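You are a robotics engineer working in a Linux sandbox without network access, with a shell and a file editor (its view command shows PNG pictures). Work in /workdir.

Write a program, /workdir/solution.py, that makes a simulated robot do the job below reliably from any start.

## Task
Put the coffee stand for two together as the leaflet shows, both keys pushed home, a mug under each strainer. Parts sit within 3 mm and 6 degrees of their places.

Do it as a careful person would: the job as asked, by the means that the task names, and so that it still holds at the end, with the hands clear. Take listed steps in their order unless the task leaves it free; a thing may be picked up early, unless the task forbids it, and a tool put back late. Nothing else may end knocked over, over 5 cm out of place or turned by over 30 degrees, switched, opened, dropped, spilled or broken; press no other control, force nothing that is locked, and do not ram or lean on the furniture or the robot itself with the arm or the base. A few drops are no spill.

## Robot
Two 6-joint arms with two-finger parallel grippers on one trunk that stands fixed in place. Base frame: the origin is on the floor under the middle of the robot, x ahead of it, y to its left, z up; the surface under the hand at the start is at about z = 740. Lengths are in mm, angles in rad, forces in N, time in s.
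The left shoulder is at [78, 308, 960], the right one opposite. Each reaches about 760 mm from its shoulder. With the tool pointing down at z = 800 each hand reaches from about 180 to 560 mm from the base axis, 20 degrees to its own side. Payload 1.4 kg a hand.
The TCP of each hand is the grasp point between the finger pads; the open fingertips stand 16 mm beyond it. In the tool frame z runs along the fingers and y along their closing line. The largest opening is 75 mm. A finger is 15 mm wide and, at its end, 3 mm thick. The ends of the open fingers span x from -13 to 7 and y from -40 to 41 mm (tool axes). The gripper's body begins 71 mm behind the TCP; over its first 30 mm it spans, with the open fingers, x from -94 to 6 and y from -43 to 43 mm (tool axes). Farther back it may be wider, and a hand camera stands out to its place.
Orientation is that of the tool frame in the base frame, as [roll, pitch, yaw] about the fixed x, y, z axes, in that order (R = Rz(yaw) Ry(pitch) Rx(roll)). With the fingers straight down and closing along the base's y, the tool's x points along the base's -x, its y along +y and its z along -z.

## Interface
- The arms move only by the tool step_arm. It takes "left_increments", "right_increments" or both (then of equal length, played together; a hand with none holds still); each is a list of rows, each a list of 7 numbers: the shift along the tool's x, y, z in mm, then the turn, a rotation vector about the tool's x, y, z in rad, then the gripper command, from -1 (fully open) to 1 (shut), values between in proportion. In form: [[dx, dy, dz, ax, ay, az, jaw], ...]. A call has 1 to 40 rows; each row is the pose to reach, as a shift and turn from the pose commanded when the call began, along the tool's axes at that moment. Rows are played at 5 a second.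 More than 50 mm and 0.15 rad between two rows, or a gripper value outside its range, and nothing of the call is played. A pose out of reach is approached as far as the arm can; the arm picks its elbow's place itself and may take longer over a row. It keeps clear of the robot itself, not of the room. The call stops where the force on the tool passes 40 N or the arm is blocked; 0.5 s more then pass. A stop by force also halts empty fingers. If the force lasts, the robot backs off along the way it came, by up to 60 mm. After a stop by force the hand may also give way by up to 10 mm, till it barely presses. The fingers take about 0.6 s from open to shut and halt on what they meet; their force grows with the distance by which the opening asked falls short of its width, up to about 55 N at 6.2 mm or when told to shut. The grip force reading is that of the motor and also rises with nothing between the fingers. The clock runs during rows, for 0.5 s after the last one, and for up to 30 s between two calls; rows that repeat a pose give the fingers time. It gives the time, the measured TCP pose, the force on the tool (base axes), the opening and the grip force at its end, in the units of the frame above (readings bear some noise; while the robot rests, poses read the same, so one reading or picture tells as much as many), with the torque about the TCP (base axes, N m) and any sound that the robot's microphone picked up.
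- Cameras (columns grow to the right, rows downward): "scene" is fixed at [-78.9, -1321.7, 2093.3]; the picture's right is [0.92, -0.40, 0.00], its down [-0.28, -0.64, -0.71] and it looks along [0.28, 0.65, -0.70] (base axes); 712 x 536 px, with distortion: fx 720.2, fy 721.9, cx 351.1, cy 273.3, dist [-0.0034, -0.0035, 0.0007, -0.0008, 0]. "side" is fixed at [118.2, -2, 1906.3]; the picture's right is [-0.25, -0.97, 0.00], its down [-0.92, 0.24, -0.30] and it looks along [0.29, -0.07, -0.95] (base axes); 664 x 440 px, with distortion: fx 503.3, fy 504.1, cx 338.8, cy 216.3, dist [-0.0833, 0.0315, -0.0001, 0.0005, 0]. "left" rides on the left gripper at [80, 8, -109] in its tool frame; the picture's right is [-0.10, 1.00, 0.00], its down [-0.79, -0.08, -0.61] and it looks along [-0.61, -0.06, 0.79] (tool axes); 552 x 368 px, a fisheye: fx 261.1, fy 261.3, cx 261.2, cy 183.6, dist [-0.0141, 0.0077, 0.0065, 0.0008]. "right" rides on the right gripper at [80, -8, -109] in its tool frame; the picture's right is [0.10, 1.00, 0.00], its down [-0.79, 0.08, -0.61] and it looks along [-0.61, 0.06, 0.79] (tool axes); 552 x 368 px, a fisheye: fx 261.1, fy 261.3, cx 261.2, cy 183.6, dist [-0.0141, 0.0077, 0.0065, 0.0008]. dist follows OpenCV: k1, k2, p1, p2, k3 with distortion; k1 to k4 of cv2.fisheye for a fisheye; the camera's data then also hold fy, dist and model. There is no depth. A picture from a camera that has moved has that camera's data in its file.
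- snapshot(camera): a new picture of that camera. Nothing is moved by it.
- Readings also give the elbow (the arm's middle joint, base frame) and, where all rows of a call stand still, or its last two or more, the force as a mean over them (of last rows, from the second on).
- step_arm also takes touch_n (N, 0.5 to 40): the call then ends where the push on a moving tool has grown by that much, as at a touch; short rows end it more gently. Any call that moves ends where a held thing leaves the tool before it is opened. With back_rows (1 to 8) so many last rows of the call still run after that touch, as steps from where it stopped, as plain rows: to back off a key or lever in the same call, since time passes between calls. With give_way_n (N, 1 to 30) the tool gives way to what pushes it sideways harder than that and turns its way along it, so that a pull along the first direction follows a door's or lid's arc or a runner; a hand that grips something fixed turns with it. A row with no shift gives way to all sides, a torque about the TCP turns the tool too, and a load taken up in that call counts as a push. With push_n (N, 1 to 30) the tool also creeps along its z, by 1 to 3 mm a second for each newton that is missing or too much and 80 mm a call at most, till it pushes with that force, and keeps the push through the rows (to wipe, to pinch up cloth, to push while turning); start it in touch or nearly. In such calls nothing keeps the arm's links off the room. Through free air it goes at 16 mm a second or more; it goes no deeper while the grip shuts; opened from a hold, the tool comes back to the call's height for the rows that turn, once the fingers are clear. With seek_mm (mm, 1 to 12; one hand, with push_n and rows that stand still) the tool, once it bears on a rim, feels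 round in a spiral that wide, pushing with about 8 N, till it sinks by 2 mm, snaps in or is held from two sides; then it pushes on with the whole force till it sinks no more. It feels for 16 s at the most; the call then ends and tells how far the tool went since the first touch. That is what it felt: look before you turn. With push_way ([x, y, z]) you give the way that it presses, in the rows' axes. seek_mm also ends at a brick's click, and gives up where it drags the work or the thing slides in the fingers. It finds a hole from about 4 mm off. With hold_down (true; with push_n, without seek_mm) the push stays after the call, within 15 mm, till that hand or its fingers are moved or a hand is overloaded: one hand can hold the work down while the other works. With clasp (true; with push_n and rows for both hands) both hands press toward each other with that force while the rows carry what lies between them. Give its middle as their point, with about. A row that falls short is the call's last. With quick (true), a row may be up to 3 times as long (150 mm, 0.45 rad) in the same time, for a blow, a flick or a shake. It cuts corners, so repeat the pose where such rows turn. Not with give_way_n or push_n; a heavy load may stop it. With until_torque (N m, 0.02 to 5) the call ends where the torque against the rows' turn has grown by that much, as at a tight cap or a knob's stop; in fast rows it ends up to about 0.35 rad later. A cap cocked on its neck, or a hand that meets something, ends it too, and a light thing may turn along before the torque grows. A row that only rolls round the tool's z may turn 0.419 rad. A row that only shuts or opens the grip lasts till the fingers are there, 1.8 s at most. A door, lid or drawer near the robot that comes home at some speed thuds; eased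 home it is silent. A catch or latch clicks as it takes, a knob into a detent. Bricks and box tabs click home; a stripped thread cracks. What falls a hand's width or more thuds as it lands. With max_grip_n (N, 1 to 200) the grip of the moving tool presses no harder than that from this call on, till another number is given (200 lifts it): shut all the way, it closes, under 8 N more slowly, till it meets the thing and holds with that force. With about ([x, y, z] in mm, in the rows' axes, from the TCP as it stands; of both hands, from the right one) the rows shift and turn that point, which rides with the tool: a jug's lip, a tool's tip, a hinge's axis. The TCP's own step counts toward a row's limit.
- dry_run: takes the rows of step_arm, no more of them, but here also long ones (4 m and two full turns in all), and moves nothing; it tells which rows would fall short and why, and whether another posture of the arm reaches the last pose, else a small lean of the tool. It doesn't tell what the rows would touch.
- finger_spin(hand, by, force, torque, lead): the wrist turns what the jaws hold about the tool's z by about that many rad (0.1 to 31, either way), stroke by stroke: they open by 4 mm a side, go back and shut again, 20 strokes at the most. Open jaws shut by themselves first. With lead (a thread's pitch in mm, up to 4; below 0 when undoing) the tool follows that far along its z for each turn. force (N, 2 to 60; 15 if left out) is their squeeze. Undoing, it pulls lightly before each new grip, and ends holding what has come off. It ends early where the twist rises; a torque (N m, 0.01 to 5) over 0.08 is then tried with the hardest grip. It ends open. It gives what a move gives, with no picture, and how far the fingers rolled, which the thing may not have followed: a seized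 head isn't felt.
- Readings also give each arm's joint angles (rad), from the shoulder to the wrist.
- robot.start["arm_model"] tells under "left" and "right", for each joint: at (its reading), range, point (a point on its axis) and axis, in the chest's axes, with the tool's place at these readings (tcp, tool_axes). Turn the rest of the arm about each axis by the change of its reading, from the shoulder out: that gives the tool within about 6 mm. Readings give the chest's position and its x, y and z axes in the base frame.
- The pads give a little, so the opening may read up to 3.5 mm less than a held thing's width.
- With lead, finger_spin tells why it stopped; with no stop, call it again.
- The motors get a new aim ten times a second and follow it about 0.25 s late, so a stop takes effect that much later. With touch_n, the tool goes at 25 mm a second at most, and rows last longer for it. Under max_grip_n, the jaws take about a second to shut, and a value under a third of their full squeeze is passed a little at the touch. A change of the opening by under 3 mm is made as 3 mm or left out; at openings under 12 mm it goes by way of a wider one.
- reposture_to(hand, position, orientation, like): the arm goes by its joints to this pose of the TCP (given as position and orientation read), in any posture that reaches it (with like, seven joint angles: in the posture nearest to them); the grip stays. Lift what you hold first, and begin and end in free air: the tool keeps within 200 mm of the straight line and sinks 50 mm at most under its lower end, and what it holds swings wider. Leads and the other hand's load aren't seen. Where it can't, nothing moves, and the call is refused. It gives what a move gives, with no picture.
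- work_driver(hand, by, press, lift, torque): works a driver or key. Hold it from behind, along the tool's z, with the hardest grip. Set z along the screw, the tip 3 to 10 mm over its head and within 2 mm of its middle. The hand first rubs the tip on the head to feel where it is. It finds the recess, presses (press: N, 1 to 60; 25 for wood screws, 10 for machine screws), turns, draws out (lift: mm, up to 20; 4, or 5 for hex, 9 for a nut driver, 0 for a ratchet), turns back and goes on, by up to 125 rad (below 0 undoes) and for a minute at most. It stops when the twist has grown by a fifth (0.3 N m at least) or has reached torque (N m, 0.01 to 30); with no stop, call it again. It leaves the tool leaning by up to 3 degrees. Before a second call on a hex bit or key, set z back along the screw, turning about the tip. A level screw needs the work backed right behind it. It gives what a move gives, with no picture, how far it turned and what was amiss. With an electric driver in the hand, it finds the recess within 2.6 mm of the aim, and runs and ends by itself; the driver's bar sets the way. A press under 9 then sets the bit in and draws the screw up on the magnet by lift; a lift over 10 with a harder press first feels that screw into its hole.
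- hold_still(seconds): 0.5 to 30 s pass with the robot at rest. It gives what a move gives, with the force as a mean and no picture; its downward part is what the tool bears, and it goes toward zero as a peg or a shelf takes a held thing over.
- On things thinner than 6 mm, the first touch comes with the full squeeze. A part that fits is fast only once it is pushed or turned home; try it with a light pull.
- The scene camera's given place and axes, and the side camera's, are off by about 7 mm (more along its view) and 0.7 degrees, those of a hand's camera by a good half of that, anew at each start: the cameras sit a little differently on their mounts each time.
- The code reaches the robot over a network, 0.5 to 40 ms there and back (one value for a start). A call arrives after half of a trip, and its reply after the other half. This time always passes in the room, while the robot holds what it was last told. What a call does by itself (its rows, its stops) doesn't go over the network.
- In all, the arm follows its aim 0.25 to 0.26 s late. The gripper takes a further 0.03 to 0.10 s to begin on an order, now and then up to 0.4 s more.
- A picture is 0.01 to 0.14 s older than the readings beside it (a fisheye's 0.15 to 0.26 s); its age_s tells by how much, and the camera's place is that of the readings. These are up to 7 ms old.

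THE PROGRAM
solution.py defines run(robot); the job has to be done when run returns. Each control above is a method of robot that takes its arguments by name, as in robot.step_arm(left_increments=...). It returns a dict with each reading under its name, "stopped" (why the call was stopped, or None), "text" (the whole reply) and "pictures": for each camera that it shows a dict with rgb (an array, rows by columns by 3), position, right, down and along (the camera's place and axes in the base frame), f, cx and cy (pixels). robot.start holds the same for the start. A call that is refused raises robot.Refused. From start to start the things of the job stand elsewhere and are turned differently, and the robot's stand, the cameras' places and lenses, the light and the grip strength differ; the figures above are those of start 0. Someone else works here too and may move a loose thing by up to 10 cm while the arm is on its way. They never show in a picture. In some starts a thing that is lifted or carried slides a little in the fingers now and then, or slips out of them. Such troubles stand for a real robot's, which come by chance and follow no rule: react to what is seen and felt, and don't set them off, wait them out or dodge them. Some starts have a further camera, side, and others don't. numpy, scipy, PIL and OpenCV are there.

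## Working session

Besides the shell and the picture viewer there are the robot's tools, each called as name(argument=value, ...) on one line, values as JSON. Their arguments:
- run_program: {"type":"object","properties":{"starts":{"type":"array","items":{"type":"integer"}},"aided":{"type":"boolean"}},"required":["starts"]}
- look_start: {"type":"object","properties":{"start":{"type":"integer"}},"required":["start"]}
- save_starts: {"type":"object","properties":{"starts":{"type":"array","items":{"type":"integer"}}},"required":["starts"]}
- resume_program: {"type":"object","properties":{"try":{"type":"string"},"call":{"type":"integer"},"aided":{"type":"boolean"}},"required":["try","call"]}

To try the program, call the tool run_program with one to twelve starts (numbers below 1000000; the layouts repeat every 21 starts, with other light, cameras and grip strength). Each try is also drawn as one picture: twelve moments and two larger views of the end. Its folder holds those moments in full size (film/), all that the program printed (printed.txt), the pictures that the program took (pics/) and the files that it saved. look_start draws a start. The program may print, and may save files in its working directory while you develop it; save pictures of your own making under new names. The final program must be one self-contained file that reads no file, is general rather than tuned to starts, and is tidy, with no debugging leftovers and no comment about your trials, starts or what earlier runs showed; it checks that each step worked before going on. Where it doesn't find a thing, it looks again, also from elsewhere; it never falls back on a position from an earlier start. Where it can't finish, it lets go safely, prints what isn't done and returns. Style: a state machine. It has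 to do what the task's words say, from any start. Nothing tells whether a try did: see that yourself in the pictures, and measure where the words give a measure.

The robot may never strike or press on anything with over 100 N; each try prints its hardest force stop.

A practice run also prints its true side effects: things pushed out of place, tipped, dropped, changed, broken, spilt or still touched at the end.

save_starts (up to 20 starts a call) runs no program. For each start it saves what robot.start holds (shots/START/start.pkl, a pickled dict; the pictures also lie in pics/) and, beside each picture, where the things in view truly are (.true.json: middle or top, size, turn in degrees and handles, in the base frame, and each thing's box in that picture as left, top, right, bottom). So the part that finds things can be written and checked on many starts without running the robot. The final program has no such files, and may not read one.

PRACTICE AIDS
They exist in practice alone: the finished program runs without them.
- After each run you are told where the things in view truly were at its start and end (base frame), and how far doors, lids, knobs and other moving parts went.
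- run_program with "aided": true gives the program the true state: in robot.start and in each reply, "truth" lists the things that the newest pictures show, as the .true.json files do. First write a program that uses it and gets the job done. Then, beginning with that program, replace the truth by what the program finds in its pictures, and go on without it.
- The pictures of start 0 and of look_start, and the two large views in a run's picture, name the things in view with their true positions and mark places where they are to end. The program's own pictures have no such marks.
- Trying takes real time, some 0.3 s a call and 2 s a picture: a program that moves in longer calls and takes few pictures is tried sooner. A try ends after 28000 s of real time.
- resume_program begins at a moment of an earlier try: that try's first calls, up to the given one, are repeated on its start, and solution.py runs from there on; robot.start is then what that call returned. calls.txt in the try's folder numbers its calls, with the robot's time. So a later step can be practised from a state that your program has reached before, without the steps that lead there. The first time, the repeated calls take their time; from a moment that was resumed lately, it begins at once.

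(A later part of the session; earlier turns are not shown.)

```bash
cd /workdir; wc -l src/*; ls dev runs | head -120
```

```text
   164 src/a_geometry.py
   264 src/b_shapes.py
   130 src/c_belief.py
   303 src/d_view.py
   423 src/e_world.py
   174 src/f_parts.py
   281 src/g_plan.py
   175 src/h_arm.py
   588 src/m_machine.py
  2502 total
dev:
base.py
cal1.py
cal2.py
cal3.py
collect.py
common.py
e1.py
e2.py
e3.py
e4.py
ed.py
edge0.py
lg.sh
lib.py
mk.sh
ov.py
sh.py
sm.py
t_askew.py
t_bias.py
t_col.py
t_det.py
t_det2.py
t_drive.py
t_drop.py
t_dry.py
t_drydrop.py
t_fake.py
t_far.py
t_finger.py
t_free.py
t_held.py
t_ins.py
t_joint.py
t_keyin.py
t_keys.py
t_plan.py
t_replay.py
t_shape.py
t_spot.py
t_tab.py
t_track.py
t_turn.py
t_why.py
t_whyck.py
tail.py
zoom.py

runs:
002_start2
003_start2
004_start12
005_start12
006_start12
007_start12
008_start12
009_start12
010_start12
011_start12
012_start12
013_start0
013_start11
013_start3
013_start6
014_start1
014_start10
014_start12
014_start13
014_start14
014_start16
014_start19
014_start2
014_start4
014_start7
014_start8
014_start9
015_start12
015_start7
016_start1
016_start10
016_start12
016_start13
016_start14
016_start16
016_start19
016_start2
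016_start4
016_start7
016_start8
016_start9
017_start0
017_start14
017_start15
017_start18
017_start20
017_start3
017_start5
017_start7
017_start8
017_start9
018_start1
018_start10
018_start12
018_start13
018_start16
018_start18
018_start19
018_start2
018_start20
018_start4
018_start5
018_start7
019_start0
019_start1
019_start14
019_start15
019_start17
019_start18
019_start2
```

```bash
cd /workdir; cat src/m_machine.py
```

```text
# -------------------------------------------------------------------------------------------- state machine

@dataclass(eq=False)
class Seat:
    """A place on the stand, in the frame of the base, with the part that is fitted there and the goes it took."""
    kind: Kind
    local: np.ndarray
    part: Thing = None
    goes: int = 0


class Assembly:
    """The state machine. Each state is a method that does one step, checks it and gives the next state."""
    PATIENCE = 14  # troubles in a row

    def __init__(self, robot):
        self.robot, self.world = robot, World(robot.start)
        self.arms = {hand: Arm(robot, self.world, hand) for hand in HANDS}
        self.seats = [Seat(KINDS[name], local) for name, places in STEPS for local in places]
        self.base, self.leaflet = self.world.add("base", BASE), self.world.add("leaflet", LEAFLET)
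        for seat in sorted(self.seats, key=lambda seat: -seat.kind.shape.radius * (seat.kind.name != "strainer")):
            self.world.add(seat.kind.name, seat.kind.shape)
        self.part = self.move = self.seat = self.watcher = None
        self.avoided, self.readied, self.doubted = [], [], []
        self.inspections = ["crest", None]  # the steps before which the stand is looked over
        self.troubles = self.goes = self.transfers = self.pushes = 0

    def run(self, state=None):
        state = state or self.survey
        while state:
            try:
                state = self.enter(state)
            except Exception as trouble:  # whatever it is, the robot isn't left with a part in its hand
                print("Trouble:", trouble)
                self.troubles += 1
                state = self.recover if self.troubles < self.PATIENCE else self.give_up

    def enter(self, state):
        return state()

    # Seats.

    def open_seats(self, name=None):
        return [seat for seat in self.seats if not seat.part and name in (None, seat.kind.name)]

    def place(self, seat):
        """The pose of a seat, going by the part that bears it."""
        hosts = [other for other in self.seats if other.part and other.kind.name == seat.kind.host]
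        if not hosts:
            return self.base.pose @ seat.local
        host = min(hosts, key=lambda other: apart(other.local, seat.local)[0])
        return host.part.pose @ inverse(host.local) @ seat.local

    def misfit(self, part, goal):
        """How far a part is from a pose, in mm and degrees, leaving out the turns that don't change it."""
        angle = apart(goal @ part.kind.twins, part.pose)[1].min()
        if len(part.kind.twins) > 2:
            angle = np.degrees(np.arccos(min(1, goal[:3, Z] @ part.pose[:3, Z])))
        return length((part.pose - goal)[:3] @ [0, 0, part.shape.middle[Z], 1] * [1, 1, 0.7]), angle

    # Looking.

    def look(self, camera, fingers=False):
        """Takes a picture, learns from it, and searches it for the things that are missing."""
        world = self.world
        if camera in HANDS and not world.still:
            self.arms[camera].rest()
            world.still = True
        view = View(self.robot.snapshot(camera=camera)["pictures"][camera], world.cameras[camera])
        if fingers:
            world.observe(view, world.limbs[camera].fingers)
        view.fits = world.observe(view, [thing for thing in world.present() if thing.shape.clear])
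        for thing, fit in view.fits.items():
            if thing.status == "loose":
                world.judge(view, thing, fit)
        if view.fisheye and self.sees(view, self.part) and self.part.status in ("loose", "held"):
            world.turn_right(view, self.part, 20)
        world.map_table(view)
        for thing in world.things:
            if thing.status == "missing" and (sighting := world.spot(view, thing)):
                world.adopt(view, thing, sighting)
        return view

    def sees(self, view, thing):
        return bool(view) and thing in view.fits and view.fits[thing].quality > GOOD_FIT

    def fixed_cameras(self):
        return sorted(set(self.world.cameras) - set(HANDS), reverse=True)

    def scene(self, hand, *ignored):
        limbs = self.world.limbs
        things = [thing for thing in self.world.present() if thing not in ignored and thing is not limbs[hand].held]
        scene = Scene(things, limbs[OTHER[hand]].balls(margin=ARM_MARGIN))
        if not self.world.named("rack"):
            scene.floor = TABLE + 125
        return scene

    def park(self, hand):
        side, self.watcher = 1 if hand == "left" else -1, None
        goal = pointing(WAIST[hand] + [140, side * 190, 60], side * 55, 20)
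        if apart(self.world.limbs[hand].pose, goal)[0] > 30:
            self.arms[hand].travel(goal, self.scene(hand))

    def watch(self, hand, points, beside=None, reserved=()):
        """Brings a free hand's camera to where it shows some points well, and looks. Gives the view, or None.

        It leaves room for the other arm to take its tool to the reserved poses.
        """
        arm, scene = self.arms[hand], self.scene(hand)
        scene.balls = loft(scene.balls, *[self.world.limbs[OTHER[hand]].balls(tool, ARM_MARGIN) for tool in reserved])
        for goal in vantages(self.world, hand, scene, points, beside)[:3]:
            try:
                arm.travel(goal, self.scene(hand))
                arm.set_gap(75)
                return self.look(hand)
            except Trouble as trouble:
                print("No view:", trouble)
        return None

    def watch_with_either(self, points, beside=None):
        for hand in sorted(HANDS, key=lambda hand: length(points.mean(0) - WAIST[hand])):
            if not self.world.limbs[hand].held:
                if not self.world.limbs[OTHER[hand]].held:
                    self.park(OTHER[hand])
                view = self.watch(hand, points, beside)
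                if view:
                    return view
        return None

    def measure_held(self, share=1.0):
        """Sees how the part sits in the fingers, with the other hand's camera too if that is watching or has to."""
        part, hand = self.part, self.world.holder(self.part).hand
        self.world.loosen(part, share)
        if any([self.sees(self.look(camera), part) for camera in (hand, self.watcher) if camera]):
            return
        self.world.loosen(part, 2.5)
        view = self.watch(OTHER[hand], part.points, self.world.cameras[hand].pose[:3, 3])
        seen = self.sees(view, part) | self.sees(self.look(hand), part)
        self.park(OTHER[hand])
        if not seen:
            raise Trouble(f"the {part.name} doesn't show well in the fingers")

    # Planning.

    def plan(self, part):
        """Plans a part's next move. One that isn't due yet is only moved if it would be hard to take later."""
        seats = self.open_seats(part.name)
        goals = np.array([self.place(seat) for seat in seats]) @ pose(part.kind.short * unit(part.kind.entry))
        before = list(itertools.takewhile(lambda seat: seat not in seats, self.open_seats()))
        self.part, self.move, roomy = part, None, None
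        for leeway in (0, 1):
            scene = Scene([thing for thing in self.world.present() if thing is not part])
            scene.leeway = leeway
            planner, stops = Planner(self.world, part, scene, self.avoided), self.world.stops(part)
            scene.shapes += [(seat.kind.shape, self.place(seat)) for seat in before]
            later = Planner(self.world, part, scene, self.avoided).plan(goals, stops) if before else None
            if later and later.cost < 7 and part.status == "loose":
                return None
            self.move = planner.plan(goals, stops, stop_first=bool(before))
            if later and part.status == "loose" and not (self.move and self.move.cost < later.cost - 1):
                return None
            cautious = part.status == "loose" or not self.transfers and part.name != "dish"
            if self.move and (self.move.ending == "seat" or cautious):
                break
            roomy = self.move = roomy or self.move
        if self.move:
            self.seat = seats[apart(goals, self.move.goal)[0].argmin()]
        return self.move

    def plan_stop(self):
        """Plans to put the held part down wherever that is easiest."""
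        part, stops = self.part, self.world.stops(self.part)
        scene = Scene([thing for thing in self.world.present() if thing is not part])
        scene.leeway, self.move, self.troubles = 1, None, self.troubles + 1
        if len(stops):
            planner = Planner(self.world, part, scene)
            costs = planner.costs(stops, (0, 0, self.world.lift(part)), np.isfinite(planner.taking))
            move = planner.cheapest(costs, stops, "stop")
            self.move = move if np.isfinite(move.cost) else None
        return self.move

    def tool_for(self, placed):
        """The pose of the tool that puts the held part at a pose."""
        return placed @ inverse(self.part.frame.local)

    def goal(self, back=0.0):
        """The pose of the tool that has the held part so far from where the hand is to leave it in its seat."""
        kind, seat = self.part.kind, self.place(self.seat)
        twin = kind.twins[apart(seat @ kind.twins, self.move.goal)[1].argmin()]
        aside = {"key": shift(z=1.3 + max(0, back - 14) / 2), "strainer": shift(y=-min(5, back / 5))}
        return self.tool_for(seat @ twin @ pose((kind.short + back) * unit(kind.entry)) @ aside.get(kind.name, pose()))

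    # Taking and leaving.

    def way_out(self, hand, grasp, placed):
        """The pose from which an open hand comes in for a grasp, or to which it leaves."""
        tool, scene = placed @ grasp.tools, self.scene(hand, self.part)
        scene.leeway = 1
        cost, chosen = exit_costs(self.world.limbs[hand].linkage, scene, tool[None], grasp[None])
        return tool @ pose(EXITS[chosen[0] if np.isfinite(cost[0]) else grasp.exits.argmax()])

    def close_in(self, hand, grasp, target):
        """Comes up to a grasp on a target, looks at the part once more, and puts the open fingers round it."""
        arm, part = self.arms[hand], self.part
        arm.set_gap(min(grasp.openings, arm.limb.gap + 0.3))
        for _ in range(3):
            expected = target()
            arm.travel(self.way_out(hand, grasp, expected), self.scene(hand))
            arm.set_gap(grasp.openings)
            seen = self.sees(self.look(hand), part) or part.status == "fitted"
            distance, angle = apart(expected, target())
            if not seen or part.status == "missing" or distance > 25 or angle > 25:
                raise Trouble(f"the {part.name} isn't where it was")
            if distance < 6 and angle < 6:
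                break
        tool, start = target() @ grasp.tools, self.way_out(hand, grasp, target())
        arm.nudge(start)
        arm.glide(between(start, tool, 0.55))
        arm.settle(between(start, tool, 0.55), 1.5, way=unit((tool - start)[:3, 3]))
        arm.glide(tool, 7)
        arm.settle(tool, 1.2)

    def take(self, hand, grasp):
        """Shuts a hand on the part, which settles into the nearest grasp that suits the width that the fingers read."""
        limb, part, grasps = self.world.limbs[hand], self.part, self.part.kind.candidates
        self.close_in(hand, grasp, lambda: part.pose)
        self.arms[hand].set_gap(0)
        (distance, angle), excess = apart(grasps.tools, grasp.tools), limb.gap - grasps.widths
        misses = np.where((excess > -5) & (excess < 7 + 0.3 * angle), distance + angle / 3 + np.abs(excess + 1), np.inf)
        if limb.gap < 1 or misses.min() > 38:
            self.leave(hand, grasp)
            part.frame.shake(spread((5, 5, 0.5), (1, 1, 8)), part.shape.middle)
            raise Trouble(f"the fingers don't hold the {part.name}")
        self.world.hold(limb, part, replace(grasps[misses.argmin()], exits=grasp.exits))
        self.world.loosen(part, misses.min() / 25)

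    def leave(self, hand, grasp):
        """Opens the fingers from a grasp and draws the hand away."""
        arm = self.arms[hand]
        way_out = self.way_out(hand, grasp, arm.limb.pose @ inverse(grasp.tools))
        arm.set_gap(grasp.openings)
        arm.glide(between(arm.limb.pose, way_out, 0.4), 7)
        arm.glide(way_out, 20)

    def let_go(self, status, local, sigmas, parent=None):
        """Leaves the held part, which is then taken to be near a pose."""
        part, limb = self.part, self.world.holder(self.part)
        grasp = replace(limb.grasp, tools=inverse(part.frame.local))
        limb.unload()
        part.put(status, local, sigmas, parent)
        if part.kind.snug:
            self.arms[limb.hand].ease_open(7)
        self.leave(limb.hand, grasp)

    def count_transfer(self):
        self.transfers += 1
        if self.transfers % 7 == 0:
            raise Trouble(f"the {self.part.name} keeps changing hands")

    def lower(self):
        """Leaves the held part at the stop that is planned."""
        arm, part, goal = self.arms[self.move.hand], self.part, self.move.goal
        lift = self.world.lift(part)
        self.park(OTHER[arm.hand])
        arm.travel(arm.first_in_reach(*shift(z=[lift + 8, lift]) @ self.tool_for(goal)), self.scene(arm.hand))
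        self.measure_held()
        arm.settle(shift(z=lift) @ self.tool_for(goal), 1.5)
        arm.glide(shift(z=20 if part.name == "crest" else 11) @ self.tool_for(goal))
        if arm.press(self.tool_for(goal), DOWN, part.frame.local[:3, 3]) > (12 if part.name == "strainer" else 8):
            arm.glide(shift(z=lift) @ self.tool_for(goal))
            raise Trouble(f"the {part.name} meets something on its way down")
        self.let_go("loose", goal, spread((3, 3, 0.5), (0.5, 0.5, 4)))
        if goal[Z, :3] @ part.kind.rests[0][Z, :3] > 0.9:
            part.dropped = False

    # States.

    def survey(self):
        """Finds the things with the fixed cameras, and relates the hands' cameras to them."""
        for hand in HANDS:
            self.park(hand)
        for camera in self.fixed_cameras():
            self.look(camera)
        middle = np.mean([thing.pose[:3, 3] for thing in self.world.present()] or [(500, 0, TABLE)], 0)
        for hand in HANDS:
            toward = middle - WAIST[hand]
            yaw = np.degrees(np.arctan2(toward[Y], toward[X]))
            for swing, roll in ((0, 0), (-20 * np.sign(yaw), 60 * np.sign(yaw))):
                goal = pose(WAIST[hand]) @ turn(Z, yaw + swing) @ pointing((290, 0, 10), 0, 0, roll)
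                self.arms[hand].travel(goal, self.scene(hand))
                self.look(hand, fingers=True)
            self.park(hand)
        return self.locate

    def locate(self):
        """Looks from ever new places until every thing is found and has been seen from near by."""
        world, visited, view = self.world, [np.zeros(3)], None
        self.troubles += 1
        for _ in range(40 if self.troubles < self.PATIENCE else 0):
            if world.doubtful():
                thing = world.doubtful()[0]
                beside = view.frame.pose[:3, 3] if self.sees(view, thing) else None
                thing.looks += 1
                view = self.watch_with_either(thing.points, beside if thing.dropped or thing.looks > 1 else None)
                if thing.status == "loose" and view and thing.looks > 2 and not self.sees(view, thing):
                    thing.lose()
                thing.confirmed |= thing.status == "loose" and (not view or thing.looks > 2)
            elif world.missing():
                visited.append(world.likely_spot(visited))
                again = view and length(visited[-1] - visited[-2]) < 30
                view = self.watch_with_either(visited[-1][None], view.frame.pose[:3, 3] if again else None)
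            else:
                if not world.named("rack"):
                    world.add_fixtures()
                return self.choose
        print("Not found:", ", ".join(thing.name for thing in world.missing()))
        return self.give_up

    def choose(self):
        """Picks the next part in the leaflet's order and plans its first move."""
        world = self.world
        for hand in HANDS:
            self.park(hand)
        for camera in self.fixed_cameras():
            self.look(camera)
            if not world.missing():
                break
        if world.missing() or world.doubtful():
            return self.locate
        name = self.open_seats()[0].kind.name if self.open_seats() else None
        if name in self.inspections:
            self.inspections.remove(name)
            return self.inspect
        if self.doubted:
            return self.reopen
        if not name:
            return None
        for part in world.named("board") + world.named("key") if name == "post" else ():
            if part.status == "loose" and part not in self.readied:
                if self.plan(part):
                    return self.fetch
                self.readied.append(part)
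        parts = [part for part in world.named(name) if part.status == "loose"]
        parts.sort(key=lambda part: (part is not self.part, cdist([part.pose[:3, 3]], list(WAIST.values())).min()))
        for part in parts:
            if self.plan(part):
                return self.fetch
        for part in parts:
            part.confirmed, part.looks = False, 0
        self.troubles += 2
        raise Trouble(f"no way to bring a {name} to its place")

    def fetch(self):
        """Takes the part and lifts it."""
        arm, lift = self.arms[self.move.hand], self.world.lift(self.part)
        self.park(OTHER[arm.hand])
        self.part.hints, self.part.searches = [self.part.pose], 0
        self.take(arm.hand, self.move.grasp)
        clear = shift(z=lift) @ arm.limb.pose
        arm.glide(clear, 9)
        arm.settle(clear, 5, self.part.frame.local[:3, 3])
        return self.carry

    def carry(self):
        """Sees how the part sits in the fingers, and plans from there."""
        self.measure_held()
        if not self.plan(self.part) and not self.plan_stop():
            raise Trouble(f"no way on with the {self.part.name}")
        return {"seat": self.bring, "stop": self.set_down, "hand": self.hand_over}[self.move.ending]

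    def set_down(self):
        """Puts the part down at a stop, to take it anew."""
        part = self.part
        self.count_transfer()
        self.lower()
        self.look(self.move.hand)
        due = part.name == self.open_seats()[0].kind.name
        return self.fetch if due and part.status == "loose" and self.plan(part) else self.choose

    def hand_over(self):
        """Passes the part to the other hand."""
        move, part = self.move, self.part
        giver, taker = self.arms[move.hand], self.arms[OTHER[move.hand]]
        self.count_transfer()
        self.park(taker.hand)
        giver.travel(move.goal @ move.grasp.tools, self.scene(giver.hand))
        giver.settle(move.goal @ move.grasp.tools, 3)
        self.measure_held()
        self.take(taker.hand, move.taker)
        self.leave(giver.hand, move.grasp)
        self.park(giver.hand)
        return self.carry

    def bring(self):
        """Brings the part up to its seat, and the other hand's camera to where it shows the two from another side."""
        arm, part = self.arms[self.move.hand], self.part
        entry = length(part.kind.entry)
        self.park(OTHER[arm.hand])
        standoffs = [self.goal(back) for back in (entry + 8, entry, part.kind.engagement + 7)]
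        arm.travel(arm.first_in_reach(*standoffs), self.scene(arm.hand))
        arm.settle(arm.first_in_reach(*standoffs[1:]), 2)
        self.measure_held()
        way = -part.pose[:3, :3] @ unit(part.kind.entry)
        nose = part.points[part.points @ way > (part.points @ way).max() - (22 if part.kind.snug else 99)]
        if part.name != "dish":
            points, reserved = loft(nose, nose + 0.4 * entry * way), (self.goal(), self.goal(entry / 2))
            if self.watch(OTHER[arm.hand], points, arm.limb.camera.pose[:3, 3], reserved):
                self.watcher = OTHER[arm.hand]
        self.goes = 0
        return self.carry if self.misfit(part, self.place(self.seat))[1] > 20 else self.line_up

    def line_up(self):
        """Holds the part just before the rim of its seat, and measures both again."""
        arm, part = self.arms[self.move.hand], self.part
        before = self.goal(part.kind.engagement + 7)
        arm.glide(before, 8)
        arm.settle(before, 1.8, part.frame.local[:3, 3])
        self.goes += 1
        if self.goes > 6:
            raise Trouble(f"the {part.name} doesn't go into its seat")
        if self.watcher or self.goes > 1:
            self.measure_held(0.4)
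        return self.insert

    def insert(self):
        """Presses the part gently into its seat. If it lands on the rim, or askew, it is lined up anew."""
        arm, part, kind = self.arms[self.move.hand], self.part, self.part.kind
        way = -self.place(self.seat)[:3, :3] @ unit(kind.entry)
        aside = np.cross(way, RANDOM.normal(size=3)) * 0.6 * (kind.snug and self.goes > 2)
        nose = carry(part.frame.local, [-24 * unit(kind.entry) * bool(kind.short)])[0]
        gates, guided = ((kind.engagement,), kind.engagement - 5) if kind.snug else ((kind.engagement, 0), -np.inf)
        if kind.name == "strainer":
            arm.glide(self.goal(14), 6)
        lead = 10 + min(self.goes, 4) * kind.snug + (not kind.snug)
        rocking = kind.snug * (0.3 if kind.name == "board" else 1.3)
        short = arm.press(pose(aside) @ self.goal(), way, nose, gates, guided, -5 * kind.snug, lead, rocking)
        if short > (self.goes - 3 if kind.short else 3):
            self.base.frame.shake(spread((0.5, 0.5, 0), (0, 0, 0.2)))
            return self.line_up
        self.measure_held(0.4)
        goal = self.goal() @ part.frame.local
        distance, angle = self.misfit(part, pose(0.5 * way * ((part.pose - goal)[:3, 3] @ way)) @ goal)
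        tolerance = (6, 6) if kind.snug else (1.3 + 0.2 * self.goes + 0.6 * (kind.name == "dish"), 2.5 + 0.4 * self.goes)
        return self.release if distance < tolerance[0] and angle < tolerance[1] else self.line_up

    def release(self):
        """Lets go of the part in its seat. One that the seat doesn't guide comes to rest flat on it."""
        part, placed = self.part, self.part.pose
        play = spread((4 if part.kind.short else 1.5, 1.5, 1.5), 2)
        if not part.kind.snug:
            middle = shift(z=part.shape.middle[Z])
            seat = self.place(self.seat) @ middle
            placed = seat @ from_twist(to_twist(inverse(seat) @ placed @ middle) * [1, 1, 0, 0, 0, 1]) @ inverse(middle)
            play = spread((1.5, 1.5, 0.5), (0.5, 0.5, 4))
        self.seat.goes += 1
        self.let_go("fitted", inverse(self.base.pose) @ placed, play, self.base.frame)
        self.base.frame.shake(spread((1, 1, 0), (0, 0, 0.4)))
        return self.check

    def drive(self):
        """Pushes a key home by pinching its head against the tenon, which leaves the stand where it is."""
        part, seat, options = self.part, self.seat, []
        seat.goes += 1
        scene = Scene([thing for thing in self.world.present() if thing is not part])
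        scene.leeway = 1
        for hand in HANDS:
            linkage, costs = self.world.limbs[hand].linkage, KEY_PINCHES.costs
            for grasps in (KEY_REACHES, KEY_PINCHES):
                tools = self.place(seat) @ grasps.tools
                costs = costs + np.maximum(posture_costs(linkage, scene, tools, hand_balls(hand, grasps.openings)),
                                           exit_costs(linkage, scene, tools, grasps)[0])
            options.append((costs.min(), hand, costs.argmin()))
        cost, hand, best = min(options)
        if not np.isfinite(cost):
            raise Trouble("no way to push the key home")
        arm, self.move, rise = self.arms[hand], Move(cost, hand, KEY_PINCHES[best], "seat", self.place(seat)), 0
        self.park(OTHER[hand])
        reach, pinch = KEY_REACHES[best], KEY_PINCHES[best]
        for _ in range(3):
            self.close_in(hand, reach, lambda: self.place(seat) @ shift(z=rise))
            arm.close_during(inverse(reach.tools) @ pinch.tools, pinch.widths + 9)
            arm.settle(self.place(seat) @ shift(z=rise) @ pinch.tools, 1.2)
            out = arm.pinch(pinch.widths + 1.5) - pinch.widths
            self.leave(hand, replace(pinch, openings=np.clip(out + 46, 46, 75)))
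            if out > -5:
                part.put("fitted", seat.local @ shift(x=-max(0, out)), spread((3, 0.5, 0.5), 1), self.base.frame)
            if -5 < out < 1.5:
                break
            rise += 2 * np.sign(out)
        self.pushes += 1
        if self.pushes < 12:
            self.doubted += [other for other in self.seats if other.part and other.kind.short and other not in self.doubted]
        return self.check

    def check(self):
        """Measures how the part sits, from more than one side unless its seat guides it, and has it redone if need be."""
        def within(*limits):
            return (self.misfit(part, self.place(seat)) < np.array(limits)).all()

        part, seat = self.part, self.seat
        allowed = np.maximum((part.kind.allowance, 4.2), (2.8, 5.5) if seat.goes > 2 + bool(part.kind.short) else 0)
        view, sights = self.look(self.move.hand if self.move else "left"), 0
        for _ in range(3):
            sights += self.sees(view, part)
            if sights >= 2 - part.kind.snug and (within(*allowed) or part.kind.short and not within(6, 180)):
                break
            if not within(*allowed):
                part.frame.shake(spread((1, 1, 0.3), (0.3, 0.3, 2)), part.shape.middle)
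            view = self.watch_with_either(part.points, view.frame.pose[:3, 3] if view else None)
        if not sights:
            part.lose(*self.place(seat) @ pose(np.outer([0, 0.5, 1], part.kind.entry) * bool(part.kind.short)))
            part.dropped = True
            raise Trouble(f"the {part.name} isn't in its seat")
        if not within(*allowed):
            if part.kind.short and within(30, 15):
                self.troubles += 1
                return self.drive if self.troubles < self.PATIENCE else self.give_up
            part.status = "loose"
            raise Trouble(f"the {part.name} sits badly")
        if part.kind.snug:
            part.put("fitted", seat.local, spread(0.5, 0.15), self.base.frame)
        seat.part, seat.goes, self.avoided, self.troubles, self.transfers = part, 0, [], 0, 0
        return self.choose

    def recover(self):
        """After a trouble: goes on with a part that is still in the fingers, or else looks for it anew."""
        part, limb = self.part, self.world.holder(self.part) if self.part else None
        if self.move:
            self.avoided.append((self.move.hand, self.move.grasp.tools))
        if limb and self.arms[limb.hand].grips():
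            return self.carry
        if limb:
            limb.unload()
            part.lose(*part.hints, *[self.place(seat) for seat in self.open_seats(part.name)])
            part.dropped = True
        elif part and part.status == "fitted" and not self.seat.part:
            return self.check
        elif part and part.status == "loose":
            part.confirmed, part.looks, part.evidence = False, 0, 0
        return self.choose if self.world.named("rack") else self.survey

    def inspect(self):
        """Looks the stand over from both sides. The keys, which slide easily, and what has shifted are checked anew."""
        done = [seat for seat in self.seats if seat.part]
        for seat in done:
            seat.part.frame.shake(spread(0.5, 0.3) if seat.kind.snug else spread((1.5, 1.5, 0.5), (0.7, 0.7, 2)))
        for hand in HANDS:
            self.watch(hand, loft(*[seat.part.points for seat in done]))
            self.park(hand)
        for seat in done:
            distance, angle = self.misfit(seat.part, self.place(seat))
            if distance > 2.8 or angle > 5.5 or seat.kind.short:
                if seat.kind.name in ("mug", "key", "crest", "strainer"):
                    self.doubted.append(seat)
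                else:
                    print(f"Not done: a {seat.kind.name} is {distance:.0f} mm and {angle:.0f} degrees from its place.")
        return self.choose

    def reopen(self):
        """Takes up a seat again, to see how its part sits now."""
        self.seat, self.move = self.doubted.pop(0), None
        self.part, self.seat.part = self.seat.part, None
        self.part.frame.shake(spread((2.5, 0.5, 0.5), 1))
        return self.check

    def give_up(self):
        """Puts down what a hand holds, draws the hands back, and tells what is left to do."""
        for step in (self.put_away, *[partial(self.park, hand) for hand in HANDS]):
            try:
                step()
            except Exception as trouble:
                print("Trouble:", trouble)
        print("Not done:", ", ".join(seat.kind.name for seat in self.open_seats()))
        return None

    def put_away(self):
        limb = self.part and self.world.holder(self.part)
        if limb and self.plan_stop():
            self.lower()
        elif limb:
            self.arms[limb.hand].press(pose([0, 0, TABLE - limb.pose[Z, 3]]) @ limb.pose, DOWN, (0, 0, 0))
            self.let_go("loose", self.part.pose, spread(5, 5))


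def run(robot):
    Assembly(robot).run()
```

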